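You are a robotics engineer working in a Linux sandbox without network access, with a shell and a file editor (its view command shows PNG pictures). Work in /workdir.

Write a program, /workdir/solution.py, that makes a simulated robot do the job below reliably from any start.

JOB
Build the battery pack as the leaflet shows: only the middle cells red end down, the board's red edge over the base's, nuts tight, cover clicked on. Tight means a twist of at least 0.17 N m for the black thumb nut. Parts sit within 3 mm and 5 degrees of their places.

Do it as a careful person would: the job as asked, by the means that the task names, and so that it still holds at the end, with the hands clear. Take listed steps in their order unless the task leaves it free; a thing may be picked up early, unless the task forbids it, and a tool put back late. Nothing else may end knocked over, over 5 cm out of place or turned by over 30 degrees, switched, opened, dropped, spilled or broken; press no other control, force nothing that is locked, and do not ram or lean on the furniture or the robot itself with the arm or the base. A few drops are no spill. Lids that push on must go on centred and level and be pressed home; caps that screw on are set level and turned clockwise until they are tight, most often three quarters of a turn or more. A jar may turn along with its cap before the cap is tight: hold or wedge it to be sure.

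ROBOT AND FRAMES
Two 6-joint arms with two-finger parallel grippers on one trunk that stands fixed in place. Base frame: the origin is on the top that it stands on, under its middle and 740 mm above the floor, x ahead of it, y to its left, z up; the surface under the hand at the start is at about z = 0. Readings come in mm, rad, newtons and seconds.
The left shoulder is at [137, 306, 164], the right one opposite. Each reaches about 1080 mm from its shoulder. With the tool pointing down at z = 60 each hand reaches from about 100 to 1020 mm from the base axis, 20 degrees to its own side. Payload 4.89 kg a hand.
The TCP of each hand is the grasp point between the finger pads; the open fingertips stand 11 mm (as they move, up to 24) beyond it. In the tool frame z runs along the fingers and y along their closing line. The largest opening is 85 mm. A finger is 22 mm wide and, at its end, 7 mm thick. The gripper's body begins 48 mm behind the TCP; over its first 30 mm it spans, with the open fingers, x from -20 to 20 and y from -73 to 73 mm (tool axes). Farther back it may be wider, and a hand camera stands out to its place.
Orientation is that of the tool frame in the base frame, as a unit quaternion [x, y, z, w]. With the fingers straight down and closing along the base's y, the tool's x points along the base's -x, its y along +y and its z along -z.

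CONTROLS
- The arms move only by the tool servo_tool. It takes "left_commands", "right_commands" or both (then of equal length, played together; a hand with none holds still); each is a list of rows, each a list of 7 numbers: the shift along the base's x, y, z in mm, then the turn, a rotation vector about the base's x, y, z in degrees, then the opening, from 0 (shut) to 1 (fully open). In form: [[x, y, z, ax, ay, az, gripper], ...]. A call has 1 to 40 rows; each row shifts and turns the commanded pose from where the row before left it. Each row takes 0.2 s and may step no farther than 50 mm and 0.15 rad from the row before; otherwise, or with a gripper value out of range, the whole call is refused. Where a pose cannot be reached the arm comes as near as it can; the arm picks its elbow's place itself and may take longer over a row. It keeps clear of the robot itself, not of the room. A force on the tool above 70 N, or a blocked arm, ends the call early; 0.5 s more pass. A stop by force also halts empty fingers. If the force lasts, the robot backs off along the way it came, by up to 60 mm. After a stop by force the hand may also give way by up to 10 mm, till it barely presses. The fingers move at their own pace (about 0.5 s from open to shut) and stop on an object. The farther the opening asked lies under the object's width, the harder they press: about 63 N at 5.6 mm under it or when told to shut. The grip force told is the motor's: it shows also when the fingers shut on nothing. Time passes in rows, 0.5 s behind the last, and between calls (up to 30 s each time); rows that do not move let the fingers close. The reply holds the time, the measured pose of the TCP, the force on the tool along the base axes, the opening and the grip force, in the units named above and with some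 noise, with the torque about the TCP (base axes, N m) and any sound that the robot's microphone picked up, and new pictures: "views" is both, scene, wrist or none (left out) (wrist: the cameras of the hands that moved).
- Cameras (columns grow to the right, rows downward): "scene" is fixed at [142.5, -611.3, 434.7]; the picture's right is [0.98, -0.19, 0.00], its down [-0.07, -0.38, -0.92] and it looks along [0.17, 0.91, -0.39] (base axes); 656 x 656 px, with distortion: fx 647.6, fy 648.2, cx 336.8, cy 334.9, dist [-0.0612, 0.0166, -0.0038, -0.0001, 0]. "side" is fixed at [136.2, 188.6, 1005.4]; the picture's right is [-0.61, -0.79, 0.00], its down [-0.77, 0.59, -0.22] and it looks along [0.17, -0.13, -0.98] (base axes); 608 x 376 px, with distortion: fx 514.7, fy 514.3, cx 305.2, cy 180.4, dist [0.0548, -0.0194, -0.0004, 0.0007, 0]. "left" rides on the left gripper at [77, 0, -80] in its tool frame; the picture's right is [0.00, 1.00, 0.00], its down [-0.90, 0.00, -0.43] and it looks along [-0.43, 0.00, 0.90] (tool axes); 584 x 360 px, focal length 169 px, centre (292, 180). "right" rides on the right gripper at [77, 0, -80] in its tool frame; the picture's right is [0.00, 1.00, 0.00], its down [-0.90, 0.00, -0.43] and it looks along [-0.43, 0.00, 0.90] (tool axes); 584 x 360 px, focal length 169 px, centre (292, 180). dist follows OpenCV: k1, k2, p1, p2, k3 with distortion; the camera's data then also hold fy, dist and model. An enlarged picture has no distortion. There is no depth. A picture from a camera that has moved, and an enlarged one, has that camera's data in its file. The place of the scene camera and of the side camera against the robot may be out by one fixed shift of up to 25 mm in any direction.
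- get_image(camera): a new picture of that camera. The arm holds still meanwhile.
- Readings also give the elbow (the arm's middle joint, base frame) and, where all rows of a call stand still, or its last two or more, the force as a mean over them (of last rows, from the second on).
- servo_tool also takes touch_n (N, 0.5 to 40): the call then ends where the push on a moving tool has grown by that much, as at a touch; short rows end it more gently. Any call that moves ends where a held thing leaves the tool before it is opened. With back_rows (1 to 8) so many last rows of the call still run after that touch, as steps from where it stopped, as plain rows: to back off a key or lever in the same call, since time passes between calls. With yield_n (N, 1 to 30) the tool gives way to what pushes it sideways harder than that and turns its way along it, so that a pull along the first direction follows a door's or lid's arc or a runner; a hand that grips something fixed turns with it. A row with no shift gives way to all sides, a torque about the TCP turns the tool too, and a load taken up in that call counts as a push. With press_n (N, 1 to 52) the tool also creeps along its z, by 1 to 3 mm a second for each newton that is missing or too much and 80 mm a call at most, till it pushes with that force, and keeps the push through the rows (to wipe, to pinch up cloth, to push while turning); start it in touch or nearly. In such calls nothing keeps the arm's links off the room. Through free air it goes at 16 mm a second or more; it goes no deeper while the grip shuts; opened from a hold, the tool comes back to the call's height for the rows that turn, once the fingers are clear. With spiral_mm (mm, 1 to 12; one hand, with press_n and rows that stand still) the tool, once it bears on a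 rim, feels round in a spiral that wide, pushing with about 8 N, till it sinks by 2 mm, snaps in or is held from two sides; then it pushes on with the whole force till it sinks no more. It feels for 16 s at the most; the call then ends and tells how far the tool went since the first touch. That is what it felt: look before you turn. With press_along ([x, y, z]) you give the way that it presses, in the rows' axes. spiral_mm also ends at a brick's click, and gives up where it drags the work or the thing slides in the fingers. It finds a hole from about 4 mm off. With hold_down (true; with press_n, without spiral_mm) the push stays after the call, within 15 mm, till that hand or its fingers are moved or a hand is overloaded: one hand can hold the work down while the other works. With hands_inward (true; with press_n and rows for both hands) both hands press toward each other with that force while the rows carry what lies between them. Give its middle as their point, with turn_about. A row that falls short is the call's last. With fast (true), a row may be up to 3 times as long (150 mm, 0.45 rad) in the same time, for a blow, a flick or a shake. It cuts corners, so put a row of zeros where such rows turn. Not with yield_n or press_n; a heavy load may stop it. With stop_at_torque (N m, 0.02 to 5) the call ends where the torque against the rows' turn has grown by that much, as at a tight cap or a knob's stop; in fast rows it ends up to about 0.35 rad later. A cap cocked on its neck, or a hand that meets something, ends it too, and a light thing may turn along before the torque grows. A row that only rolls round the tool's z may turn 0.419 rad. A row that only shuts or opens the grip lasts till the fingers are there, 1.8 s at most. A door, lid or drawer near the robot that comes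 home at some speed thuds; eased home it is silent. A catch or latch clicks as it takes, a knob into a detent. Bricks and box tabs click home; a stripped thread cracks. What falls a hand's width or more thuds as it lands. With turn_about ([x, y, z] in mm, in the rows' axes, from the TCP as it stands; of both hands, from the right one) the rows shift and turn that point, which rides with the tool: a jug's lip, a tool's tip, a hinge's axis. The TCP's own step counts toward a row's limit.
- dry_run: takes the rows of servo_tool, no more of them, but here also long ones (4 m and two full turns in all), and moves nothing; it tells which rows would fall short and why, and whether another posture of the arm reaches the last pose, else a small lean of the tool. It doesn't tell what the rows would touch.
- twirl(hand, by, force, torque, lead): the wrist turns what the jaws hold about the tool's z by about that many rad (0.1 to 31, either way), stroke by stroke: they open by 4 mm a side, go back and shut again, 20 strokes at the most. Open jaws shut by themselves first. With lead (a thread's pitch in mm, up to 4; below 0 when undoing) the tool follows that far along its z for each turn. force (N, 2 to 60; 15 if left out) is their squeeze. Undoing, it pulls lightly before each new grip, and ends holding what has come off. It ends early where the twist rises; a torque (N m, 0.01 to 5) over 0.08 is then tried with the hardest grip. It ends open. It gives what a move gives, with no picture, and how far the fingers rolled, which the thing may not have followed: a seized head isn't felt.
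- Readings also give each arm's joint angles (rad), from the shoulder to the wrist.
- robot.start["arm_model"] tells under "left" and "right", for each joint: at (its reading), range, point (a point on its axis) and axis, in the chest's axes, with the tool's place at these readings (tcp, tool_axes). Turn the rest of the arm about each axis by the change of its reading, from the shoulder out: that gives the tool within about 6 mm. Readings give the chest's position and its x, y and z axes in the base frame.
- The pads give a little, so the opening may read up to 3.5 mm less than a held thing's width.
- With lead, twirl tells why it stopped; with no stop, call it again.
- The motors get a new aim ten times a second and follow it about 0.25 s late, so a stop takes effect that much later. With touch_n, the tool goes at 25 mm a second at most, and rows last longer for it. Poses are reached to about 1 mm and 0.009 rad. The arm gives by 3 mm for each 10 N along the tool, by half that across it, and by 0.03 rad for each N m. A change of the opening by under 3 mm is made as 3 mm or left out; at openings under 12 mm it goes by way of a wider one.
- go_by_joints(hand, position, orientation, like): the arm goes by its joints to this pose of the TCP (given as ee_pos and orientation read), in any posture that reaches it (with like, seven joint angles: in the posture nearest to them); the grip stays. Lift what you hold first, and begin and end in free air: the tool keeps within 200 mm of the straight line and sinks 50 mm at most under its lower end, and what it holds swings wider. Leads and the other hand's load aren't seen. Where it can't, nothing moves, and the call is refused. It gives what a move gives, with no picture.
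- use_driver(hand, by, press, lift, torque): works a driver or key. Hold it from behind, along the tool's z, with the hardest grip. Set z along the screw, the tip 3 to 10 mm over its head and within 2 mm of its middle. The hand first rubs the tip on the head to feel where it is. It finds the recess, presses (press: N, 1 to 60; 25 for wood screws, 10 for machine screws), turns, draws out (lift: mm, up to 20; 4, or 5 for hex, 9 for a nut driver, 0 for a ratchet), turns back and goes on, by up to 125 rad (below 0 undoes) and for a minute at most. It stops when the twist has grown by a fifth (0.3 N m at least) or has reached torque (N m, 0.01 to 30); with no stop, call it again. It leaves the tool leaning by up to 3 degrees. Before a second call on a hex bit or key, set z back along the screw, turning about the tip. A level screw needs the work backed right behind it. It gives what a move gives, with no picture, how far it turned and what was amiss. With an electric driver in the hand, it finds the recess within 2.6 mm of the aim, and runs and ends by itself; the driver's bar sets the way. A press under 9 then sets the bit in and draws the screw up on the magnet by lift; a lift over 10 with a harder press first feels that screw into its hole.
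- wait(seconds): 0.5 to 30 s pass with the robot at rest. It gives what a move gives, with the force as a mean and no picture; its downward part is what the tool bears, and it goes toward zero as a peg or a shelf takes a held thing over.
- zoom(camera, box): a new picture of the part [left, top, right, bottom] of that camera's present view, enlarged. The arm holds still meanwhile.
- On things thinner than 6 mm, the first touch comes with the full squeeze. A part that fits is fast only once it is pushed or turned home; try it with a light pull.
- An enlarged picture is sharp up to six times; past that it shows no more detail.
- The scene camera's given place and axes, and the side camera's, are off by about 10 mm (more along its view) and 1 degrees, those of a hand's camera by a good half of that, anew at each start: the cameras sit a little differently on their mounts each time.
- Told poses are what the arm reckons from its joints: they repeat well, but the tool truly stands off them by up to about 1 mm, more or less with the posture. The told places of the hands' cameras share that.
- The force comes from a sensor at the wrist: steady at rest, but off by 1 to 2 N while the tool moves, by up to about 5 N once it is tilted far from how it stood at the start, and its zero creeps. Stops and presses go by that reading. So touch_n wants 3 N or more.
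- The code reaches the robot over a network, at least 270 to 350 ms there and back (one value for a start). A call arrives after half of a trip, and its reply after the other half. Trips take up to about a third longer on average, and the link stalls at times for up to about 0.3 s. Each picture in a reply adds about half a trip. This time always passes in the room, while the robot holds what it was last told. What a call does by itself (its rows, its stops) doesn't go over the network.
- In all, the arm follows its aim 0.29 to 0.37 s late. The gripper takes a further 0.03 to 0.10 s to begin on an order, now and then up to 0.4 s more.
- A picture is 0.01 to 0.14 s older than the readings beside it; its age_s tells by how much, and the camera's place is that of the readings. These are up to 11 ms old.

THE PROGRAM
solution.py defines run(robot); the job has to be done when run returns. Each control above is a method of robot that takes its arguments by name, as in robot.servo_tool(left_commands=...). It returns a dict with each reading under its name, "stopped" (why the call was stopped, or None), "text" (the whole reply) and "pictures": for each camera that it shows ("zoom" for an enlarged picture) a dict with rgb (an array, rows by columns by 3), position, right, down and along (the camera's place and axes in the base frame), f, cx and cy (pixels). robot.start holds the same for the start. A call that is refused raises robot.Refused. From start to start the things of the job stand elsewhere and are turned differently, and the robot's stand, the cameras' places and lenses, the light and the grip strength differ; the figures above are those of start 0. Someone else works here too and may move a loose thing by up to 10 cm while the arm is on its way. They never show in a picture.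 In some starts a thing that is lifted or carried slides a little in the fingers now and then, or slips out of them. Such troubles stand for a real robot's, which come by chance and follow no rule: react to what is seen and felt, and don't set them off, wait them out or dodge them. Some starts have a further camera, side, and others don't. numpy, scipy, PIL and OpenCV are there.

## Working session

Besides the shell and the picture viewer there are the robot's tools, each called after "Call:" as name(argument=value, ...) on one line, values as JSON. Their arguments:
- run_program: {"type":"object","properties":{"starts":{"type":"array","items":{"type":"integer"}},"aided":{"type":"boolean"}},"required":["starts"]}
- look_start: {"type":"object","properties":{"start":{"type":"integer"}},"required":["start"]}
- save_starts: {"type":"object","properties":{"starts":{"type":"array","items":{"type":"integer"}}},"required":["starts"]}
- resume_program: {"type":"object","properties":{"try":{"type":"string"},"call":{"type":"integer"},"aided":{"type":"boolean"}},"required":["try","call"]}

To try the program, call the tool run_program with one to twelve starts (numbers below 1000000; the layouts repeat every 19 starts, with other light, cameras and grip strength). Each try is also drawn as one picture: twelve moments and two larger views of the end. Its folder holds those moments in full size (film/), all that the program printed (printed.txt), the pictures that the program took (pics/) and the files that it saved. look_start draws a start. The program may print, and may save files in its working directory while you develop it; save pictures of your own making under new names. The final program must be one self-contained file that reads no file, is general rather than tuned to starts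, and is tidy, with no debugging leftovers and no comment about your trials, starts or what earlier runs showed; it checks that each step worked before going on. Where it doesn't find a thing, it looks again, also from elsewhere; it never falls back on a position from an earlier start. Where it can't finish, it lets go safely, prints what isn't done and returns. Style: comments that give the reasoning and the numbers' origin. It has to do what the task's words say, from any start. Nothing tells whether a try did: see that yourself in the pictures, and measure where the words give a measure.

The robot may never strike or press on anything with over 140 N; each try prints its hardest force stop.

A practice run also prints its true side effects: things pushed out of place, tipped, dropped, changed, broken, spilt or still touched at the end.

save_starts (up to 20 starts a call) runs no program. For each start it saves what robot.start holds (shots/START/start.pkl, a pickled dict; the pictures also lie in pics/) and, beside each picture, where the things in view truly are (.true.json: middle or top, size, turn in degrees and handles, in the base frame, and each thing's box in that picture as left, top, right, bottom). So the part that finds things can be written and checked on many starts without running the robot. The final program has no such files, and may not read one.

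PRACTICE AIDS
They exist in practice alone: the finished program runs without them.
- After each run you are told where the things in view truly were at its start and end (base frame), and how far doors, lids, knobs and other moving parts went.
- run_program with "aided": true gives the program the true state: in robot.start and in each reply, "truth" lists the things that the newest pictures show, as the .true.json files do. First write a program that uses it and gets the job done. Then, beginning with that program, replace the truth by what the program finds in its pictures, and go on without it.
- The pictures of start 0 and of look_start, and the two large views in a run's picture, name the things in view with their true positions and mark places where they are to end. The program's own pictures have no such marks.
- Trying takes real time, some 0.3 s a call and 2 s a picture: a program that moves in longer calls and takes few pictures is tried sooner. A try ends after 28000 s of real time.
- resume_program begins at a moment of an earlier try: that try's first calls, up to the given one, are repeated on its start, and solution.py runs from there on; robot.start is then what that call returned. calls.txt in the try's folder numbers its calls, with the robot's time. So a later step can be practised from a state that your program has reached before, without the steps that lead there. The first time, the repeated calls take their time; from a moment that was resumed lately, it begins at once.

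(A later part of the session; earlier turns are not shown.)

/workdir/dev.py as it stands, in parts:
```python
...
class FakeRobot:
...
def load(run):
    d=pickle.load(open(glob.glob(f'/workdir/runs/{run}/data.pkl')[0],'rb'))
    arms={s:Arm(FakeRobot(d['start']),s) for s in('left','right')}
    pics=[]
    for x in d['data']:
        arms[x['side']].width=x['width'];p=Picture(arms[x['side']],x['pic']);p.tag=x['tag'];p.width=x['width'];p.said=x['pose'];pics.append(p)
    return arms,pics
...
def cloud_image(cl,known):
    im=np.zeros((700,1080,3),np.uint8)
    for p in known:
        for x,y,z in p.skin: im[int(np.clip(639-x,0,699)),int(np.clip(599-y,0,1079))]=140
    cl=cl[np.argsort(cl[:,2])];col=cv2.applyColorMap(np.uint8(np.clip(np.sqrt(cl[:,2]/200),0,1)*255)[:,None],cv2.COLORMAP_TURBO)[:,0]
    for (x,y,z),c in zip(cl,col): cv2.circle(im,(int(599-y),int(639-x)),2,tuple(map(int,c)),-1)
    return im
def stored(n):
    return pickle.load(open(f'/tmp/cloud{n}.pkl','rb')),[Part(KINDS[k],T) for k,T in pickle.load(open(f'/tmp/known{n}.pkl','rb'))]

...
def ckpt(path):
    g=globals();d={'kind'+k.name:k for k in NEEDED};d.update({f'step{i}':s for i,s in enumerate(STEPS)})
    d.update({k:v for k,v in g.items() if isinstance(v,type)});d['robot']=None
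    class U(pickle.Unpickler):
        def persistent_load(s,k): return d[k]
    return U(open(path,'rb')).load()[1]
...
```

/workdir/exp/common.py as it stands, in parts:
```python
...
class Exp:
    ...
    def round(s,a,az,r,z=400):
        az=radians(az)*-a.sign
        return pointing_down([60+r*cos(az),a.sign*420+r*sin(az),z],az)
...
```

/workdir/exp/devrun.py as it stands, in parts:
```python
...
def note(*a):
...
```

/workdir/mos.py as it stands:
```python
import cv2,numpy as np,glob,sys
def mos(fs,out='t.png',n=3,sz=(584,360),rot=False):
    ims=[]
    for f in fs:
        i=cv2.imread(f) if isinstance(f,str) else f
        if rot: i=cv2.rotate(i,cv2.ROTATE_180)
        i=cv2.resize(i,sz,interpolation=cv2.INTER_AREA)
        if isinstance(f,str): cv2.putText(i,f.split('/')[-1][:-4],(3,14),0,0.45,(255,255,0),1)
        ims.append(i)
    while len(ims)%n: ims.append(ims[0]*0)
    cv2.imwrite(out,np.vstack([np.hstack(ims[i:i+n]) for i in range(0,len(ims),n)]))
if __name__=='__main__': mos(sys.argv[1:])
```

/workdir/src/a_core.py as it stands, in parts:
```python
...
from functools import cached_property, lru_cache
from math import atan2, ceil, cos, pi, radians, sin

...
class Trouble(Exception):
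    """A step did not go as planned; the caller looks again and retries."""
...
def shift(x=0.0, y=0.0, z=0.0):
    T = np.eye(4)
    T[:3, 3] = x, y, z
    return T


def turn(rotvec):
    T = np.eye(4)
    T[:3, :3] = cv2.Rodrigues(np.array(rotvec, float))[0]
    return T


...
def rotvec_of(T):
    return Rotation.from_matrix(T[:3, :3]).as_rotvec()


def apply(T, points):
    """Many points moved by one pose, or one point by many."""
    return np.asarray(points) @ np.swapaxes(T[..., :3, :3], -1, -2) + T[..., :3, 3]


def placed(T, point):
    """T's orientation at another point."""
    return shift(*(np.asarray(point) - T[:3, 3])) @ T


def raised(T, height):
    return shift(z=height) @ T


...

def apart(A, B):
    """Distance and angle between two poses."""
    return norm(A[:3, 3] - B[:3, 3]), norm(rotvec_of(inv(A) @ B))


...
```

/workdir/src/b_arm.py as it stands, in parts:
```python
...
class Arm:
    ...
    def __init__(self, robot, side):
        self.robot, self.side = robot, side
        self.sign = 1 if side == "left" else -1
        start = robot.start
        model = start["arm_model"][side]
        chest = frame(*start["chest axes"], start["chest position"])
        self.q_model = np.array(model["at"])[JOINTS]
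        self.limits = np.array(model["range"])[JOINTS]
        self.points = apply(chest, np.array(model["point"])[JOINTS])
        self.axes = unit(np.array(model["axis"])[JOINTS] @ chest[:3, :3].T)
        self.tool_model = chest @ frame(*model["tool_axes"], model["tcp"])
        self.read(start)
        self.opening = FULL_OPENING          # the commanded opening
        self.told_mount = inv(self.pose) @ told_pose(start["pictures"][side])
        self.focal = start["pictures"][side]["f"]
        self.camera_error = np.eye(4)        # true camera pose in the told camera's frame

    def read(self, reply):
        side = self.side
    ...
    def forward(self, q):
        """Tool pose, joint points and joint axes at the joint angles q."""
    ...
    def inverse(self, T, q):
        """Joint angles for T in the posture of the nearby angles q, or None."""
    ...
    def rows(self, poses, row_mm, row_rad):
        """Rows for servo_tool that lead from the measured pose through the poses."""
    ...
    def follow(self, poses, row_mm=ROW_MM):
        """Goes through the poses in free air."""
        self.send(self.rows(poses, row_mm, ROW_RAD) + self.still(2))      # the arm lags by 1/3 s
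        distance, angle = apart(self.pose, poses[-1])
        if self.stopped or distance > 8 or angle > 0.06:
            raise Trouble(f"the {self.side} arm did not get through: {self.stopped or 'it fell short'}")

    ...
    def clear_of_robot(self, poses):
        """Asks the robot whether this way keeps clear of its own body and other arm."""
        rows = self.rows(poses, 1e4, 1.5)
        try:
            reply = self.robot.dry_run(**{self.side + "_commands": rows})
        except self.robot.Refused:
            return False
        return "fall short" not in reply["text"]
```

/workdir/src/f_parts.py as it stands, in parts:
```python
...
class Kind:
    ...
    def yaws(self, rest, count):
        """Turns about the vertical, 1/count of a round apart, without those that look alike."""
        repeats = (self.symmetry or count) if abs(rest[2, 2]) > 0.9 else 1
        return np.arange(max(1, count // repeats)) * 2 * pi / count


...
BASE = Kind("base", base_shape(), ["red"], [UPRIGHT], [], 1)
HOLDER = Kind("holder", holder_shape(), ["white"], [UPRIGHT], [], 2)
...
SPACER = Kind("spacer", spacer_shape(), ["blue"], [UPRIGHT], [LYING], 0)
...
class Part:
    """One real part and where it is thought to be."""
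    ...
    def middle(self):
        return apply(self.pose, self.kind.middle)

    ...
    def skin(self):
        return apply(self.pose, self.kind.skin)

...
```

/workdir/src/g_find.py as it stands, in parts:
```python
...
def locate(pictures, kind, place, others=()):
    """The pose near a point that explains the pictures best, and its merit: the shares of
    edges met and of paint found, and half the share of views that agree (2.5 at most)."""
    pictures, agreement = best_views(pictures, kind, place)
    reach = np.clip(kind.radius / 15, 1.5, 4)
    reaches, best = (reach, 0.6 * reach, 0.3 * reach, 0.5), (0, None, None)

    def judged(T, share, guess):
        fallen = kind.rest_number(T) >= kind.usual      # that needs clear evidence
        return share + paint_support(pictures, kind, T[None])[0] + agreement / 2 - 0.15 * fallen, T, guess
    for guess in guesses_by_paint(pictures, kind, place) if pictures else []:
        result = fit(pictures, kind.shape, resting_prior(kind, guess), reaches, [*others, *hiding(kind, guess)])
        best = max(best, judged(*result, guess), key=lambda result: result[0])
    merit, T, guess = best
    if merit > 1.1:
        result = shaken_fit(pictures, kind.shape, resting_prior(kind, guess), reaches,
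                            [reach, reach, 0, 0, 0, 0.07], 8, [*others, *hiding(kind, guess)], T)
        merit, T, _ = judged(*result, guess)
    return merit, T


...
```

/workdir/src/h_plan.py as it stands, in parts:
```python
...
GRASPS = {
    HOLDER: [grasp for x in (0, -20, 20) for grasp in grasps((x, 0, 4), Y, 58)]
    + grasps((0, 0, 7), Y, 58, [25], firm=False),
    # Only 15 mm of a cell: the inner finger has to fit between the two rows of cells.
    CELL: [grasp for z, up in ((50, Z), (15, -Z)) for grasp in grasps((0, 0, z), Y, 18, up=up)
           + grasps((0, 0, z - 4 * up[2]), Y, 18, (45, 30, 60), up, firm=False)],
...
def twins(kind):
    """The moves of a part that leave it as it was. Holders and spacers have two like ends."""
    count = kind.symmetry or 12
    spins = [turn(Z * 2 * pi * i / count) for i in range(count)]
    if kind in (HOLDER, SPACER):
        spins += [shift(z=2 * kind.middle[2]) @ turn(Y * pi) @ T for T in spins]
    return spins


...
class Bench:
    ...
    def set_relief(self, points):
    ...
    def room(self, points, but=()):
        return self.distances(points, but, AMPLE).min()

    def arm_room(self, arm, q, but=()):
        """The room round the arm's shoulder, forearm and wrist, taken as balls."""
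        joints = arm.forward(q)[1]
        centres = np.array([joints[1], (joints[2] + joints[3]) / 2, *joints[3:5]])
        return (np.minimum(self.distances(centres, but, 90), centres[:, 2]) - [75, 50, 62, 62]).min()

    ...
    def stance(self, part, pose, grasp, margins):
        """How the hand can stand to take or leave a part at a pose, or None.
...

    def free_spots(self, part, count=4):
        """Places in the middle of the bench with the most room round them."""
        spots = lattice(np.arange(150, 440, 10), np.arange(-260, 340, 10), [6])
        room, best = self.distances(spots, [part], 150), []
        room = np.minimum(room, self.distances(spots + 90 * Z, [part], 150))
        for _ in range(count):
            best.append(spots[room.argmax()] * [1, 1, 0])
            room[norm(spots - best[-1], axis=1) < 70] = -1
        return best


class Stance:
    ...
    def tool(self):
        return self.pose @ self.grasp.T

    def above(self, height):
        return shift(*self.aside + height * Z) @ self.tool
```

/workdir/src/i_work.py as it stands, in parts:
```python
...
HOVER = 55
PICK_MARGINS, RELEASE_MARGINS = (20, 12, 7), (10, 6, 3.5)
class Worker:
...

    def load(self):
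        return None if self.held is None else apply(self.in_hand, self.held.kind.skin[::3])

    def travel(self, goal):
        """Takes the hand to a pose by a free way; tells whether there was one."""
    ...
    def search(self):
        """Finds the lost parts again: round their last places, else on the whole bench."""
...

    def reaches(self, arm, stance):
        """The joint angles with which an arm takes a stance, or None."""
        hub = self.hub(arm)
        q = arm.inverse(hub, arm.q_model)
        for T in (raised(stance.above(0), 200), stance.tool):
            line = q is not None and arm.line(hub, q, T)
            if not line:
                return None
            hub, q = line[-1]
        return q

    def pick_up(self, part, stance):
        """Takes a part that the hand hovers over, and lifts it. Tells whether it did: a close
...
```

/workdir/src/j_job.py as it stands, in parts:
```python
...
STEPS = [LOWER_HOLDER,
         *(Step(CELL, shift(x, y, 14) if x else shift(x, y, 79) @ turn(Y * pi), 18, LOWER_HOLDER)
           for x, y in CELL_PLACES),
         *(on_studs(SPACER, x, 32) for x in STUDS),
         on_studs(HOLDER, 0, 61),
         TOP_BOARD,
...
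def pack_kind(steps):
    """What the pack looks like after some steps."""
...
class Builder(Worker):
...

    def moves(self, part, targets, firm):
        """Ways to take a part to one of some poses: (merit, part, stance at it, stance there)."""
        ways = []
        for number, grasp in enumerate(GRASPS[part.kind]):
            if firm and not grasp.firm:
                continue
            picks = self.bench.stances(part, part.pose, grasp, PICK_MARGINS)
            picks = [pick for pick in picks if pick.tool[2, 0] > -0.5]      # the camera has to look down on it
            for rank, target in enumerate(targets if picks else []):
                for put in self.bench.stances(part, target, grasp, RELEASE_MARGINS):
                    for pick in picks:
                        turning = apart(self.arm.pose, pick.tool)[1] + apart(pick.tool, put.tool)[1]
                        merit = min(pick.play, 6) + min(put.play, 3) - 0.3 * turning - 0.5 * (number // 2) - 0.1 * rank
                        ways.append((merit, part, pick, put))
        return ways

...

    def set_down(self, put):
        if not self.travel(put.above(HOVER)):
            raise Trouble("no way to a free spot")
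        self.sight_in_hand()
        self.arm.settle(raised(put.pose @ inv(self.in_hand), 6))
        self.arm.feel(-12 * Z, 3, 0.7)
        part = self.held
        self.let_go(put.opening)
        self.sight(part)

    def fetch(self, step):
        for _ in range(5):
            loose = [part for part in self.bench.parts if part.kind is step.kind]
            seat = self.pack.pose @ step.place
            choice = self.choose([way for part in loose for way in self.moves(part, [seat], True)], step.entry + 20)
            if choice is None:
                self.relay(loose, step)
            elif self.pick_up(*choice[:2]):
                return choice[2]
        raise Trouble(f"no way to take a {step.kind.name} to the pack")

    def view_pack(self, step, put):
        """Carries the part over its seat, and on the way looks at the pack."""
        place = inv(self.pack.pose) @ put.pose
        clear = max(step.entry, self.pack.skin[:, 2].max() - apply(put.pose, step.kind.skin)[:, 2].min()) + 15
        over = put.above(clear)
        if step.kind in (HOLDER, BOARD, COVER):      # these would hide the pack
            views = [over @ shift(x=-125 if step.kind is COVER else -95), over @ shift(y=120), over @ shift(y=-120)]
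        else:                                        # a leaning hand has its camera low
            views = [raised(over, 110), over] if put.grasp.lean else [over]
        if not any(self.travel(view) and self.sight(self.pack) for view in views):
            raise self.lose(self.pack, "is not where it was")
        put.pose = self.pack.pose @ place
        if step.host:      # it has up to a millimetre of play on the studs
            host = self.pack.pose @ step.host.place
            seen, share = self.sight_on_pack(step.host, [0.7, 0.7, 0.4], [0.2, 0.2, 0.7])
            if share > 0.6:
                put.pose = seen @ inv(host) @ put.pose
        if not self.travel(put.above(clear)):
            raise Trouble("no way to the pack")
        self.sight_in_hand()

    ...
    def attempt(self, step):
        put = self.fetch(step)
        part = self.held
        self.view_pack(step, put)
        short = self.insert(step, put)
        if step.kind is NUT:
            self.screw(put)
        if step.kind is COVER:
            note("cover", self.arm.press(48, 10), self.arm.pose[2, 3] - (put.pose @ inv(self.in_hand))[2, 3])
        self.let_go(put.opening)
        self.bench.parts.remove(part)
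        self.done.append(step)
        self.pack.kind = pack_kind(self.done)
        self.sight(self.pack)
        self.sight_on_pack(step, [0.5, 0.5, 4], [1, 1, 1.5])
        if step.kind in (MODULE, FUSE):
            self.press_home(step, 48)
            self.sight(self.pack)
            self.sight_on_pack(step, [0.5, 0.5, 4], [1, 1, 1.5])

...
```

```bash
cd /workdir && export OMP_NUM_THREADS=1 && cat > /tmp/a.py <<'E'
import dev,re,collections
from dev import *
D=pickle.load(open('runs/031_start0/dry.pkl','rb'))
b=ckpt('runs/013_start0/s00.ckpt')
c=collections.Counter()
for d in D:
    m=re.search(r'\(row (\d+): ([^;]*);',d['text']);d['why']=m.group(2) if m else d['text'][:25]
    c[d['side'],d['why']]+=1
print(c)
a=b.arms[0]
print(a.points,a.axes,a.q_model,a.limits)
for a in b.arms:
    o=[d for d in D if d['side']!=a.side][0]['other'];print(a.side,np.degrees(o),a.forward(o)[1],a.forward(o)[0][:3,3])
E
python - < /tmp/a.py
```

```text
Counter({('left', 'every row is in reach'): 600, ('right', 'every row is in reach'): 558, ('right', "the arm would meet the robot's body"): 91, ('left', "the arm would meet the robot's body"): 71, ('right', 'the arm would meet the other arm'): 51, ('left', 'the arm would meet the other arm'): 29})
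[[  60.1 -420.   164. ]
 [ -11.6 -302.1  164. ]
 [ 123.7 -373.1  581.7]
 [ 455.3 -171.3  527.3]
 [ 389.3  -62.8  527.3]
 [ 474.8  -10.8  427.4]] [[ 0.    0.    1.  ]
 [-0.52  0.85  0.  ]
 [-0.52  0.85  0.  ]
 [ 0.52 -0.85  0.  ]
 [-0.85 -0.52 -0.  ]
 [ 0.    0.   -1.  ]] [0.55 0.19 1.52 1.71 1.57 0.55] [[-2.97  2.97]
 [-1.66  1.95]
 [ 0.03  2.86]
 [-1.15  4.76]
 [-2.97  2.97]
 [-3.05  3.05]]
right [50.08  0.11 24.98 24.92 90.13 16.39] [[  60.1  -420.    164.  ]
 [ -45.7  -331.42  164.  ]
 [  55.28 -414.84  589.04]
 [ 161.98 -287.29  943.99]
 [  64.6  -205.78  943.99]
 [ 128.73 -129.46  843.71]] [ 128.76 -129.97  701.61]
left [  50.02   -0.11   25.21   25.21   90.01 -143.3 ] [[ 60.1  420.   164.  ]
 [-45.7  331.37 164.  ]
 [ 54.21 416.17 588.99]
 [160.97 288.79 943.93]
 [ 63.7  207.18 943.93]
 [128.05 130.42 844.11]] [128.21 130.19 702.11]
```

```bash
cd /workdir && export OMP_NUM_THREADS=1 && cat > /tmp/a.py <<'E'
import dev,re,collections
from dev import *
D=pickle.load(open('runs/031_start0/dry.pkl','rb'))
b=ckpt('runs/013_start0/s00.ckpt');A={a.side:a for a in b.arms}
def seg(a,b,n=12): return np.linspace(a,b,n)
def links(a,q):
    T,P,ax=a.forward(q);el=P[2]+ax[2]*((P[1]-P[2])@ax[2])
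    return dict(foot=seg(P[0]*[1,1,0],P[0]),sh=seg(P[0],P[1]),up=seg(P[1],el,40),fore=seg(P[2],P[3],40),w1=seg(P[3],P[4]),w2=seg(P[4],P[5]),w3=seg(P[5],apply(T,-100*Z)),hand=seg(apply(T,-100*Z),T[:3,3]),cam=apply(T,[[85,0,-92]]))
F=[];L=[];W=[]
for d in D:
    a=A[d['side']];o=A['left' if d['side']=='right' else 'right'];O=links(o,d['other'])
    m=re.search(r'\(row (\d+): ([^;]*);',d['text']);bad=int(m.group(1)) if m else 99
    if m: rows=[int(x) for x in re.search(r'short: row ([\d, ]+)',d['text']).group(1).replace(' ','').split(',') if x]
    for i,(T,q) in enumerate(d['way']):
        if i+1>bad: break
        if i+1<bad and i<len(d['way'])-4: continue
        K=links(a,q);ob={'o'+k:O[k] for k in('foot','sh','up','fore','hand')};ob.update({'s'+k:K[k] for k in('foot','sh','up')})
        ob['trunk0']=seg([0,0,0],[0,0,100]);ob['trunk1']=seg([0,0,100],[0,0,300]);ob['plate']=seg([-50,0,93],[50,0,93]);ob['trunk2']=seg([0,0,300],[0,0,800],30)
        f={(k,n):np.sqrt(((K[k][:,None]-v)**2).sum(2).min()) for k in('up','fore','w1','w2','w3','hand','cam') for n,v in ob.items() if not(n[0]=='s' and k in('up',) or (k,n)==('fore','sup'))}
        F.append(list(f.values()));L.append(0 if i+1<bad else 1 if 'body' in m.group(2) else 2);W.append((d['side'],T[:3,3],T[:3,2],np.degrees(q),K['w1'][0],K['w2'][0],K['w3'][0]))
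F=np.array(F);L=np.array(L);keys=list(f)
th=np.sort(F[L==0],axis=0)[1]
pickle.dump((F,L,keys,W),open('/tmp/dryF.pkl','wb'))
for lab in(1,2):
    left=L==lab;print('label',lab,left.sum())
    while left.any():
        n=(F[left]<th).sum(0);j=n.argmax()
        if n[j]==0: break
        print(keys[j],'thr %.0f'%th[j],np.sort(F[L==0,j])[:4].round(),'explains',n[j]);left&=F[:,j]>=th[j]
    print('rest',left.sum())
    for i in np.nonzero(left)[0][:14]: print(*W[i][:4])
E
python - < /tmp/a.py
```

```text
label 1 162
('hand', 'ssh') thr 99 [ 95.  99. 101. 102.] explains 24
('w2', 'sup') thr 138 [135. 138. 139. 141.] explains 19
('up', 'trunk2') thr 60 [60. 60. 61. 62.] explains 10
('w1', 'trunk1') thr 27 [16. 27. 35. 37.] explains 8
('w3', 'ssh') thr 154 [150. 154. 156. 158.] explains 8
('w2', 'trunk0') thr 82 [74. 82. 82. 91.] explains 6
('hand', 'sup') thr 91 [81. 91. 94. 95.] explains 5
('w1', 'trunk2') thr 8 [ 3.  8.  9. 10.] explains 4
('w3', 'trunk1') thr 42 [42. 42. 48. 52.] explains 3
('fore', 'trunk1') thr 113 [ 90. 113. 115. 117.] explains 2
('fore', 'oup') thr 256 [248. 256. 257. 258.] explains 1
('fore', 'trunk2') thr 60 [59. 60. 60. 60.] explains 1
('w3', 'sfoot') thr 174 [169. 174. 175. 184.] explains 1
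('w3', 'sup') thr 133 [122. 133. 150. 152.] explains 1
('w3', 'trunk0') thr 100 [ 90. 100. 105. 108.] explains 1
('w3', 'plate') thr 68 [68. 68. 70. 74.] explains 1
('w3', 'trunk2') thr 42 [34. 42. 42. 48.] explains 1
('hand', 'sfoot') thr 108 [104. 108. 114. 114.] explains 1
('cam', 'sfoot') thr 141 [137. 141. 146. 150.] explains 1
('cam', 'ssh') thr 101 [100. 101. 103. 107.] explains 1
('cam', 'trunk1') thr 38 [37. 38. 49. 49.] explains 1
rest 62
right [199.36  20.64  91.67] [ 0.71  0.   -0.71] [ 76.48  15.91 132.25 161.45 133.41  78.11]
right [217.49 246.19 321.08] [ 0.93  0.21 -0.31] [  83.74   28.72   94.03  167.96  154.19 -115.9 ]
right [391.82  63.35 310.  ] [ 0.24 -0.95 -0.17] [  59.02   52.5    33.65   10.25  134.51 -125.74]
right [ 254.43 -425.2   243.33] [ 0.  0. -1.] [ -45.16  -54.15  133.49   79.34   90.01 -105.63]
right [207.14 166.59  91.67] [ 0.64  0.31 -0.71] [ 75.55  28.   119.6  180.63 122.51 -62.54]
right [ 104.67 -350.63  243.33] [ 0.01 -0.98 -0.17] [  56.8   -10.67  131.1    42.45  123.45 -104.47]
right [ 128.33 -173.45  310.  ] [ 0.58 -0.79 -0.17] [ 82.     4.58 106.11  34.37 133.55 133.32]
right [167.51  93.54 310.  ] [ 0.83 -0.25 -0.5 ] [ 85.92  13.09  93.46  85.92 147.71 167.87]
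right [316.67  75.33 310.  ] [ 0.98  0.04 -0.17] [  71.83   22.65  116.04  202.59  157.33 -124.41]
right [ 330.5 -262.1  310. ] [ 0.38  0.6  -0.71] [-44.17 -57.12 131.38  62.86  46.16 103.26]
right [ 173.69 -383.45  158.33] [-0.55 -0.44 -0.71] [  2.15 -25.9  139.08  74.37 114.85 106.25]
right [125.56 134.78 252.97] [ 0.62 -0.06 -0.78] [ 85.02  12.5   97.82 109.92 128.6   36.1 ]
right [ 290.14 -377.9   158.33] [ 0.02  0.71 -0.71] [-60.67 -31.43 141.1   68.97  68.89  58.04]
right [155.49 474.3  110.  ] [-0.69  0.53 -0.5 ] [  61.62   57.52   61.06  133.82   31.22 -153.02]
label 2 80
('fore', 'oup') thr 256 [248. 256. 257. 258.] explains 26
('hand', 'ofoot') thr 110 [109. 110. 110. 112.] explains 16
('w3', 'ofoot') thr 148 [147. 148. 152. 153.] explains 10
('fore', 'ofore') thr 266 [264. 266. 268. 270.] explains 6
('w2', 'oup') thr 128 [125. 128. 132. 132.] explains 2
('fore', 'trunk1') thr 113 [ 90. 113. 115. 117.] explains 1
('w1', 'osh') thr 176 [174. 176. 177. 178.] explains 1
('cam', 'ofoot') thr 109 [109. 109. 115. 115.] explains 1
rest 17
right [146.22 470.19 243.33] [ 0.22  0.67 -0.71] [ 76.74  41.01  70.06 155.98  93.23 -36.85]
right [185.13 279.98 323.85] [ 0.62  0.16 -0.77] [ 80.4   23.42  77.58 119.44 125.48  41.8 ]
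right [149.72 410.53 243.33] [ 0.32  0.81 -0.5 ] [ 76.71  36.4   89.19 185.34  97.2  -41.1 ]
right [168.75 494.61 110.  ] [-0.52  0.48 -0.71] [ 64.39  57.53  53.3  127.41  47.55 140.34]
right [ 92.07 498.34 243.33] [-0.42  0.57 -0.71] [ 70.5   47.16  55.66 131.84  53.97  63.28]
right [191.7  387.35 158.33] [ 0.3   0.64 -0.71] [ 73.07  37.83  90.03 172.56  95.88   7.84]
right [297.32 270.32  25.  ] [ 0.66 -0.26 -0.71] [ 73.88  50.52  75.02 119.72 134.71 -88.54]
right [149.53 432.99 243.33] [-0.5   0.85 -0.17] [ 60.63  50.43  78.   199.03  31.51 148.2 ]
right [132.75  56.53 176.67] [ 0.24 -0.96 -0.17] [ 77.84  46.71  63.99  31.81 115.6   40.77]
left [ 172.83 -256.4   249.36] [ 0.63  0.02 -0.77] [ 82.11  27.2   79.8  112.11 129.16 -10.47]
left [ 262.58 -226.11   25.  ] [ 0.54  0.45 -0.71] [ 74.46  49.23  72.71  99.61 130.14 -47.47]
left [ 201.12 -205.39  325.7 ] [ 0.54  0.31 -0.78] [ 78.15  27.89  62.23  76.18 126.41  25.81]
left [ 324.43 -195.77  176.67] [ 0.85  0.49 -0.17] [ 75.01  46.64  66.52  57.21 161.93 -23.93]
left [  96.2  -319.64  225.  ] [-0.17 -0.39 -0.91] [ 71.33  24.4   86.44 129.91  73.53  39.96]
```

```bash
cd /workdir && cp -r src /tmp/src_bak2 && cat > src/i_zplan.py <<'E'
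# ---------------------------------------------------------------------------------------
# Choosing grasps
# ---------------------------------------------------------------------------------------

class Planner:
    """Finds the next transfer that brings one of some like parts nearer to a goal pose.

    Where no firm grasp fits both the part as it lies and the goal, the part is set down in
    the open on the way, once or twice, and taken anew."""

    def __init__(self, worker, parts, goal, clear):
        self.worker, self.bench, self.parts, self.goal, self.clear = worker, worker.bench, parts, goal, clear
        self.kind, self.reached = parts[0].kind, {}
        self.grasps = GRASPS[self.kind]
        for name in ("stopovers", "stances", "leads_on", "serves"):
            setattr(self, name, lru_cache(None)(getattr(self, name)))

    def stopovers(self, part):
        """The part as it could be set down in the open."""
        poses = [shift(*spot) @ turn(Z * yaw) @ rest for spot in self.bench.free_spots(part)
                 for rest in self.kind.rests for yaw in self.kind.yaws(rest, 12)]
        return [Part(self.kind, T) for T in poses if self.bench.room(apply(T, self.kind.skin), [part]) > 8]

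    def stances(self, part, place, grasp, picking):
        """The hand's stances at a part that is at some place (None: at the goal), roomiest first."""
        pose = self.goal if place is None else place.pose
        found = self.bench.stances(part, pose, grasp, PICK_MARGINS if picking else RELEASE_MARGINS)
        # For a pick the camera has to look down on the part.
        return sorted((s for s in found if not picking or s.tool[2, 0] > -0.5), key=lambda s: -s.play)

    def stands(self, arm, part, stance):
        """Whether an arm can take a stance. Only of the arm at work can the robot be asked."""
        if (arm, stance) not in self.reached:
            way = self.worker.approach(arm, stance)
            fits = way and self.bench.arm_room(arm, way[-1][1], [part]) > 3 and not arm.was_refused(stance.tool)
            self.reached[arm, stance] = way if fits else None
        way = self.reached[arm, stance]
        if isinstance(way, list) and arm is self.worker.arm:
            self.reached[arm, stance] = way = arm.clear_of_robot([T for T, _ in way])
        return bool(way)

    def serves(self, arm, part, grasp, stops):
        """Whether a part that is held so can get to the goal with so many stopovers."""
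        if not stops:
            return grasp.firm and any(self.stands(arm, part, put) for put in self.stances(part, None, grasp, False))
        return any(self.leads_on(part, place, stops - 1) and self.stands(arm, part, put)
                   for place in self.stopovers(part) for put in self.stances(part, place, grasp, False))

    def leads_on(self, part, place, stops):
        return any(self.serves(arm, part, grasp, stops) and self.stands(arm, part, pick)
                   for arm in self.worker.by_readiness() for grasp in self.grasps
                   for pick in self.stances(part, place, grasp, True))

    def transfers(self, stops):
        """All pairs of stances with one grasp: roomy ones, plain grasps and little turning first."""
        found, now = [], self.worker.arm.pose
        for part, (number, grasp) in itertools.product(self.parts, enumerate(self.grasps)):
            picks = self.stances(part, part, grasp, True)
            places = self.stopovers(part) if stops else [None] * grasp.firm
            for place in places if picks else []:
                for pick, put in itertools.product(picks, self.stances(part, place, grasp, False)):
                    turning = angle_between(now, pick.tool) + angle_between(pick.tool, put.tool)
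                    merit = min(pick.play, 6) + min(put.play, 3) - 0.3 * turning - 0.5 * (number // 2)
                    found.append((merit, part, pick, put, place))
        return [transfer[1:] for transfer in sorted(found, key=lambda transfer: -transfer[0])]

    def route(self, arm, part, pick, put, clear):
        """The way to hover over the part, if there is a way on from there with it."""
        arm.opening = pick.opening
        there = self.bench.route(arm, arm.pose, arm.q, pick.above(HOVER))
        if not there or not arm.line(*there[-1], pick.tool) or not arm.clear_of_robot([T for T, _ in there]):
            self.reached[arm, pick] = False
            return None
        load = apply(inv(pick.grasp.T), self.kind.skin[::3])
        on = self.bench.route(arm, *there[-1], put.above(clear), load, [part], pick.grasp.width)
        if not on or not arm.line(*on[-1], put.tool) or not arm.clear_of_robot([T for T, _ in there + on]):
            self.reached[arm, put] = False
            return None
        return [T for T, _ in there]

    def begin(self):
        """Brings a hand over a part. Gives the part, the two stances, and whether the second
        is at the goal."""
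        for stops in range(3):
            transfers = self.transfers(stops)
            for arm in self.worker.by_readiness():
                for part, pick, put, place in transfers:
                    def sound():
                        return (self.stands(arm, part, pick) and (not stops or self.leads_on(part, place, stops - 1))
                                and self.stands(arm, part, put))
                    if sound():
                        if arm is not self.worker.arm:
                            self.worker.use(arm)
                            self.serves.cache_clear()
                            self.leads_on.cache_clear()
                        route = sound() and self.route(arm, part, pick, put, HOVER if stops else self.clear)
                        if route:
                            note("chosen", part.kind.name, arm.side, stops, pick.grasp.lean, pick.opening, round(pick.play, 1), pick.aside, put.opening, round(put.play, 1))
                            arm.follow(route)
                            return part, pick, put, not stops
        raise Trouble(f"no way to move the {self.kind.name}")


E
python - <<'E'
import re
def sub(f,a,b,n=1):
    s=open(f).read(); assert s.count(a)>=1,(f,a); open(f,'w').write(s.replace(a,b) if n==0 else s.replace(a,b,n))
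sub('src/a_core.py','''def apart(A, B):
    """Distance and angle between two poses."""
    return norm(A[:3, 3] - B[:3, 3]), norm(rotvec_of(inv(A) @ B))
''','''def angle_between(A, B):
    return acos(min(1.0, max(-1.0, ((A[:3, :3] * B[:3, :3]).sum() - 1) / 2)))


def apart(A, B):
    """Distance and angle between two poses."""
    return norm(A[:3, 3] - B[:3, 3]), angle_between(A, B)
''')
sub('src/a_core.py','from math import atan2,','from math import acos, atan2,')
sub('src/b_arm.py','''        self.camera_error = np.eye(4)        # true camera pose in the told camera's frame
''','''        self.camera_error = np.eye(4)        # true camera pose in the told camera's frame
        self.refused = []                    # poses to which the robot would not let it go
''')
sub('src/b_arm.py','''        rows = self.rows(poses, 1e4, 1.5)
        try:
            reply = self.robot.dry_run(**{self.side + "_commands": rows})
        except self.robot.Refused:
            return False
        return "fall short" not in reply["text"]
''','''        try:
            reply = self.robot.dry_run(**{self.side + "_commands": self.rows(poses, 1e4, 1.5)})
        except self.robot.Refused:
            return False
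        return "fall short" not in reply["text"]

    def was_refused(self, T):
        return any(norm(T[:3, 3] - other[:3, 3]) < 15 and angle_between(T, other) < 0.15 for other in self.refused)
''')
sub('src/i_zplan.py','''            self.reached[arm, stance] = way = arm.clear_of_robot([T for T, _ in way])
''','''            self.reached[arm, stance] = way = arm.clear_of_robot([T for T, _ in way])
            arm.refused += [] if way else [stance.tool]
''')
sub('src/i_work.py','''    def reaches(self, arm, stance):
        """The joint angles with which an arm takes a stance, or None."""
        hub = self.hub(arm)
        q = arm.inverse(hub, arm.q_model)
        for T in (raised(stance.above(0), 200), stance.tool):
            line = q is not None and arm.line(hub, q, T)
            if not line:
                return None
            hub, q = line[-1]
        return q
''','''    def approach(self, arm, stance):
        """An arm's poses and joint angles on its way down to a stance, or None. The way
        starts where the arm is if it is at work, else over the middle of the bench."""
        hub = self.hub(arm)
        way = [(arm.pose, arm.q) if arm is self.arm else (hub, arm.inverse(hub, arm.q_model))]
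        corners = [raised(way[0][0], max(0, 200 - way[0][0][2, 3])), stance.above(HOVER + 60), stance.tool]
        for by_hub in ([], [placed(stance.tool, hub[:3, 3])]):
            way = way[:1]
            for corner in corners[:1] + by_hub + corners[1:]:
                line = arm.line(*way[-1], corner)
                if line is None:
                    break
                way += line
            else:
                return way[1:]
        return None
''')
sub('src/i_work.py','''    def load(self):''','''    def by_readiness(self):
        return sorted(self.arms, key=lambda arm: arm is not self.arm)

    def load(self):''')
s=open('src/j_job.py').read()
a=s.index('    def moves(self');b=s.index('    def set_down(')
s=s[:a]+s[b:]
a=s.index('    def fetch(self');b=s.index('    def view_pack(')
s=s[:a]+'''    def fetch(self, parts, goal, clear):
        """Takes one of some like parts in a grasp that fits a goal; gives the stance there."""
        for _ in range(6):
            part, pick, put, last = Planner(self, parts, goal, clear).begin()
            if self.pick_up(part, pick):
                if last:
                    return put
                self.set_down(put)
        raise Trouble(f"no firm hold on the {parts[0].kind.name}")

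'''+s[b:]
s=s.replace('put = self.fetch(step)\n','put = self.fetch(self.loose(step.kind), self.pack.pose @ step.place, step.entry + 20)\n')
s=s.replace('    def set_down(','''    def loose(self, kind):
        return [part for part in self.bench.parts if part.kind is kind]

    def set_down(''',1)
open('src/j_job.py','w').write(s)
sub('src/h_plan.py','def free_spots(self, part, count=4)','def free_spots(self, part, count=6)')
sub('src/h_plan.py','np.arange(-260, 340, 10)','np.arange(-270, 280, 10)')
sub('src/h_plan.py','''Holders and spacers have two like ends."""''','''A spacer has two like ends."""''')
sub('src/h_plan.py','if kind in (HOLDER, SPACER):','if kind is SPACER:')
E
cat > /tmp/p2.py <<'E'
import dev
from dev import *
import time,os
msgs=[]
dev.note=lambda *a:msgs.append(a)
def seg(a,b,n=8): return np.linspace(a,b,n)
def links(a,q):
    T,P,ax=a.forward(q);el=P[2]+ax[2]*((P[1]-P[2])@ax[2])
    return dict(foot=seg(P[0]*[1,1,0],P[0]),sh=seg(P[0],P[1]),up=seg(P[1],el,20),fore=seg(P[2],P[3],20),w1=seg(P[3],P[4]),w2=seg(P[4],P[5]),w3=seg(P[5],apply(T,-100*Z)),hand=seg(apply(T,-100*Z),T[:3,3]),cam=apply(T,[[85,0,-92]]))
TH={('hand','ssh'):102,('w2','sup'):141,('w3','ssh'):158,('w2','trunk0'):90,('hand','sup'):95,('w3','trunk0'):105,('w3','sup'):150,('cam','ssh'):105,('fore','oup'):262,('hand','ofoot'):113,('w3','ofoot'):153,('w2','oup'):132,('w1','osh'):178,('cam','ofoot'):115,('w1','trunk1'):60}
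def model_ok(a,o,q):
    K=links(a,q);ob={'o'+k:v for k,v in o.items()};ob.update({'s'+k:v for k,v in K.items()});ob['trunk0']=seg([0,0,0],[0,0,100]);ob['trunk1']=seg([0,0,100],[0,0,300])
    return all(((K[k][:,None]-ob[n])**2).sum(2).min()>t*t for (k,n),t in TH.items())
def setup(n):
    d=pickle.load(open(glob.glob(f'/workdir/runs/01[12]_start{n}/data.pkl')[0],'rb'));start=d['start'];del d
    cl,kn=stored(n)
    tree = KDTree(cl);_, c = connected_components(tree.sparse_distance_matrix(tree, 15, output_type="coo_matrix"));cl=cl[np.bincount(c)[c] > 25]
    b=Builder(FakeRobot(start));b.bench.parts=kn;b.bench.set_relief(cl);b.pack=[p for p in kn if p.kind is BASE][0];b.cl=cl
    b.arm=b.arms[0];b.dry=0;b.line=[]
    def go(a,T): a.q=a.line(a.pose,a.q,T)[-1][1];a.pose=T
    for a,o in (b.arms,b.arms[::-1]):
        O=links(o,np.radians([50,0,25,25,90,0]))
        def clear(poses,a=a,O=O):
            b.dry+=1;q=a.q
            for T in poses:
                q=a.inverse(T,q)
                if q is None or not model_ok(a,O,q): return False
            return True
        a.clear_of_robot=clear
        a.follow=lambda poses,mm=0,a=a:[go(a,T) for T in poses]
        go(a,b.hub(a))
    def use(a):
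        if a is not b.arm: b.arm=a;a.pose=b.hub(a);a.q=a.inverse(a.pose,a.q_model);b.line.append('>'+a.side[0])
    b.use=use
    def take(part,pick): b.held=part;b.in_hand=inv(pick.grasp.T);b.arm.width=pick.grasp.width;return True
    def set_down(put):
        ok=b.travel(put.above(HOVER));b.held.pose=put.pose;b.line.append(f'RELAY-{b.held.kind.name[:3]}{msgs[-1][4]}(p{msgs[-1][6]})@{put.pose[0,3]:.0f},{put.pose[1,3]:.0f}'+('' if ok else '!!'));b.held=None
    b.pick_up,b.set_down,b.check_hold=take,set_down,lambda:0
    return b
def play(b,until=16):
    line=b.line
    if hasattr(b,'place_base') and not b.done: 
        t0=time.time();b.place_base();line.append(f'[{time.time()-t0:.0f}s]')
    for step in STEPS[len(b.done):until]:
        t0=time.time();msgs.clear();b.dry=0
        try:
            put=b.fetch(b.loose(step.kind),b.pack.pose@step.place,step.entry+20);part=b.held
            if not b.travel(put.above(step.entry+40)): line.append('NOTRAVEL')
            m=msgs[-1];line.append(f'{m[1][:2]}'+(f'{m[4]}' if m[4] else '')+(f'(p{m[6]})' if m[6]<4 else '')+('A' if m[7].any() else '')+(f'(r{m[9]})' if m[9]<1.8 else ''))
        except Trouble as e:
            line.append('FAIL '+str(e));part=b.loose(step.kind)[0]
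        if b.dry>8: line[-1]+=f'x{b.dry}'
        b.held=None;b.bench.parts.remove(part);b.done.append(step);b.pack.kind=pack_kind(b.done)
        if time.time()-t0>8: line[-1]+=f'[{time.time()-t0:.0f}s]'
if os.environ.get('L'):
  for n in map(int,os.environ['L'].split()):
    T0=time.time();b=setup(19+n);play(b);print(n,f'{time.time()-T0:.0f}s',' '.join(b.line),flush=True)
E
export OMP_NUM_THREADS=1; (L="0 1 2 3 4 5 6 7 8 9" timeout 550 python - < /tmp/p2.py > /tmp/o1 2>&1 & L="10 11 12 13 14 15 16 17 18" timeout 550 python - < /tmp/p2.py > /tmp/o2 2>&1; wait); cat /tmp/o1 /tmp/o2
```

```text
0 38s ho ce ce ce ce ce ce sp sp ho bo nu RELAY-nut20(p11.5)@160,270 nux12 RELAY-mod90(p11.5)@347,270 mo45x15 fu55 >l co
1 41s hox10 ce[9s] cex13[9s] ce ce ce ce sp sp ho bo nu nu >l mo35x10 >r fu45 co
2 43s hox9 ce[8s] ce[8s] ce ce ce ce sp sp ho bo nu nu mo45 fu35 co
3 43s ho ce[9s] ce[9s] ce ce ce ce sp sp ho bo nu nu mo45 fu35(r1.4) co
4 41s ho ce[9s] ce ce ce ce ce sp sp >l ho bo nu nu FAIL no way to move the module FAIL no way to move the fuse co
5 46s RELAY-hol25(p6.6)@300,270 hox29 ce[9s] ce ce ce ce ce sp sp FAIL no way to move the holder bo nu nu >l RELAY-mod90(p11.5)@330,277 >r mo45x18 fu45 >l co
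6 40s hox9 ce[10s] ce ce ce ce ce sp sp ho bo nu nu RELAY-mod55(p0.6)@214,254 >l mo35x12 fu55(p3.1) co
7 110s ho ce[12s] ce ce ce >l cex81 ce sp FAIL no way to move the spacerx20[15s] FAIL no way to move the holderx16 bo(p3.9) nu nu RELAY-mod90(p9.9)@220,217 mo45x15 FAIL no way to move the fuse FAIL no way to move the cover[43s]
8 38s ho ce[9s] ce ce ce ce ce sp sp FAIL no way to move the holder bo nu nu RELAY-mod90(p3.9)@144,186 mo45x12 fu55(r1.3) co
9 41s hox13 ce[9s] ce ce ce ce ce sp sp(p1.3) ho bo nu RELAY-nut20(p11.5)@310,270 nux12 RELAY-mod90(p11.4)@336,196 mo55(p2.9)x15 fu55 co
10 38s ho ce[9s] ce ce ce ce ce sp sp ho bo nu nu mo45 fu55 co
11 49s hox10 ce[9s] ce ce ce ce ce sp sp FAIL no way to move the holder bo nu nu >l FAIL no way to move the modulex11[9s] fu45 RELAY-cov75(p11.3)@430,-60 cox13
12 43s ho ce[9s] ce ce ce ce RELAY-cel45(p11.1)@220,270 cex12 sp sp ho bo nu nu RELAY-mod90(p0.9)@166,276 mo55(p2.5)x12 FAIL no way to move the fuse co
13 37s ho ce[9s] ce ce ce ce ce sp sp ho bo nu nu(p2.7) >l mo35x10 FAIL no way to move the fuse co
14 45s ho ce[10s] ce[9s] ce ce ce ce sp sp ho bo nu RELAY-nut20(p7.8)@280,160 nux13 mo45 fu45(r1.3) co
15 37s ho ce[8s] ce ce ce ce ce sp sp ho bo nu RELAY-nut20(p7.2)@300,270 nux12 mo55(p0.7) RELAY-fus90(p11.5)@306,267 fu55(r1.3)x16 co
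16 50s ho ce[10s] ce[10s] ce ce ce ce sp sp FAIL no way to move the holder bo nu nu RELAY-mod90(p11.3)@160,247 mo55x14 fu45 co
17 52s ho ce[10s] ce[9s] ce ce ce ce sp sp ho bo nu nu RELAY-mod90(p11.5)@150,257 mo55x14 RELAY-fus90(p11.5)@207,256 fu55x14 co
18 44s ho ce[9s] ce[9s] ce ce ce ce sp sp ho bo nu nu(p3.1) mo45 FAIL no way to move the fuse co
```

```bash
cd /workdir && export OMP_NUM_THREADS=1 && cat > /tmp/a.py <<'E'
exec(open('/tmp/p2.py').read())
ims=[]
for n,name in [(4,'module'),(4,'fuse'),(5,'holder'),(8,'holder'),(11,'holder'),(16,'holder'),(11,'module'),(7,'fuse'),(12,'fuse'),(13,'fuse'),(18,'fuse'),(6,'module'),(12,'module'),(15,'module'),(8,'module')]:
    b=setup(19+n);k=KINDS[name];i=max(j for j,s in enumerate(STEPS) if s.kind is k)
    parts=b.loose(k)
    b.bench.parts=[p for p in b.bench.parts if p.kind is BASE or p.kind in [s.kind for s in STEPS[i:]]];b.pack.kind=pack_kind(STEPS[:i])
    for part in parts:
        P=Planner(b,[part],b.pack.pose@STEPS[i].place,20)
        st=[(g.lean,round(s.play,1),[int(P.stands(a,part,s)) for a in b.arms]) for g in P.grasps for s in P.stances(part,part,g,True)]
        if name=='holder' and any(any(x[2]) for x in st): continue
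        print(n,name,part.middle.round(),'z',part.pose[:3,2].round(1),'x',part.pose[:3,0].round(1),st)
        im=cloud_image(b.cl,b.bench.parts);x,y,_=part.middle
        im=cv2.resize(cv2.getRectSubPix(im,(240,240),(599-y,639-x)),(320,320));cv2.putText(im,f'{n} {name}',(3,14),0,.5,(255,255,255));im[:,-1]=255;im[-1]=255;ims.append(im)
ims+=[ims[0]*0]*(-len(ims)%4)
cv2.imwrite('/tmp/v.png',np.vstack([np.hstack(ims[i:i+4]) for i in range(0,len(ims),4)]))
E
python - < /tmp/a.py
```

```text
4 module [ 63. -87.   7.] z [ 0.1  1.  -0. ] x [-0. -0. -1.] []
4 fuse [433. 123.   3.] z [-0.8  0.6 -0. ] x [ 0. -0. -1.] []
5 holder [364. 395.   9.] z [-0.  0.  1.] x [ 0.  1. -0.] []
8 holder [378. 113.   9.] z [0. 0. 1.] x [-0.1  1.  -0. ] []
11 holder [296. 423.   9.] z [-0.  0.  1.] x [-0.3  1.  -0. ] []
16 holder [363. 245.   9.] z [-0.  0.  1.] x [-0.  1. -0.] []
11 module [ 69. 122.   7.] z [ 0.9 -0.3 -0. ] x [-0.  0. -1.] [(45, np.float64(11.5), [1, 1]), (35, np.float64(4.5), [1, 1]), (55, np.float64(11.5), [1, 1]), (90, np.float64(11.5), [0, 1]), (90, np.float64(11.5), [0, 1])]
7 fuse [ 409. -264.    2.] z [ 0.2  1.  -0. ] x [ 0. -0. -1.] []
12 fuse [330. 245.   3.] z [-0.  1.  0.] x [ 0.  0. -1.] []
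13 fuse [415. -89.   1.] z [ 0.9 -0.5  0. ] x [ 0.  0. -1.] []
18 fuse [ 56. -99.   2.] z [-1.   0.3  0. ] x [-0.  0. -1.] []
6 module [470. 144.   6.] z [ 0.8 -0.6 -0. ] x [-0. -0. -1.] [(55, np.float64(0.6), [1, 1])]
12 module [ 371. -146.    7.] z [ 0.3 -1.   0. ] x [ 0.  0. -1.] [(90, np.float64(0.9), [1, 1]), (90, np.float64(0.9), [1, 1])]
15 module [ 327. -199.    7.] z [ 0.2 -1.   0. ] x [ 0. -0. -1.] [(55, np.float64(0.7), [1, 1]), (90, np.float64(2.2), [1, 1]), (90, np.float64(2.2), [1, 1])]
8 module [118. -72.   7.] z [ 0.9  0.4 -0. ] x [-0. -0. -1.] [(90, np.float64(3.9), [1, 0]), (90, np.float64(3.9), [1, 0])]
```

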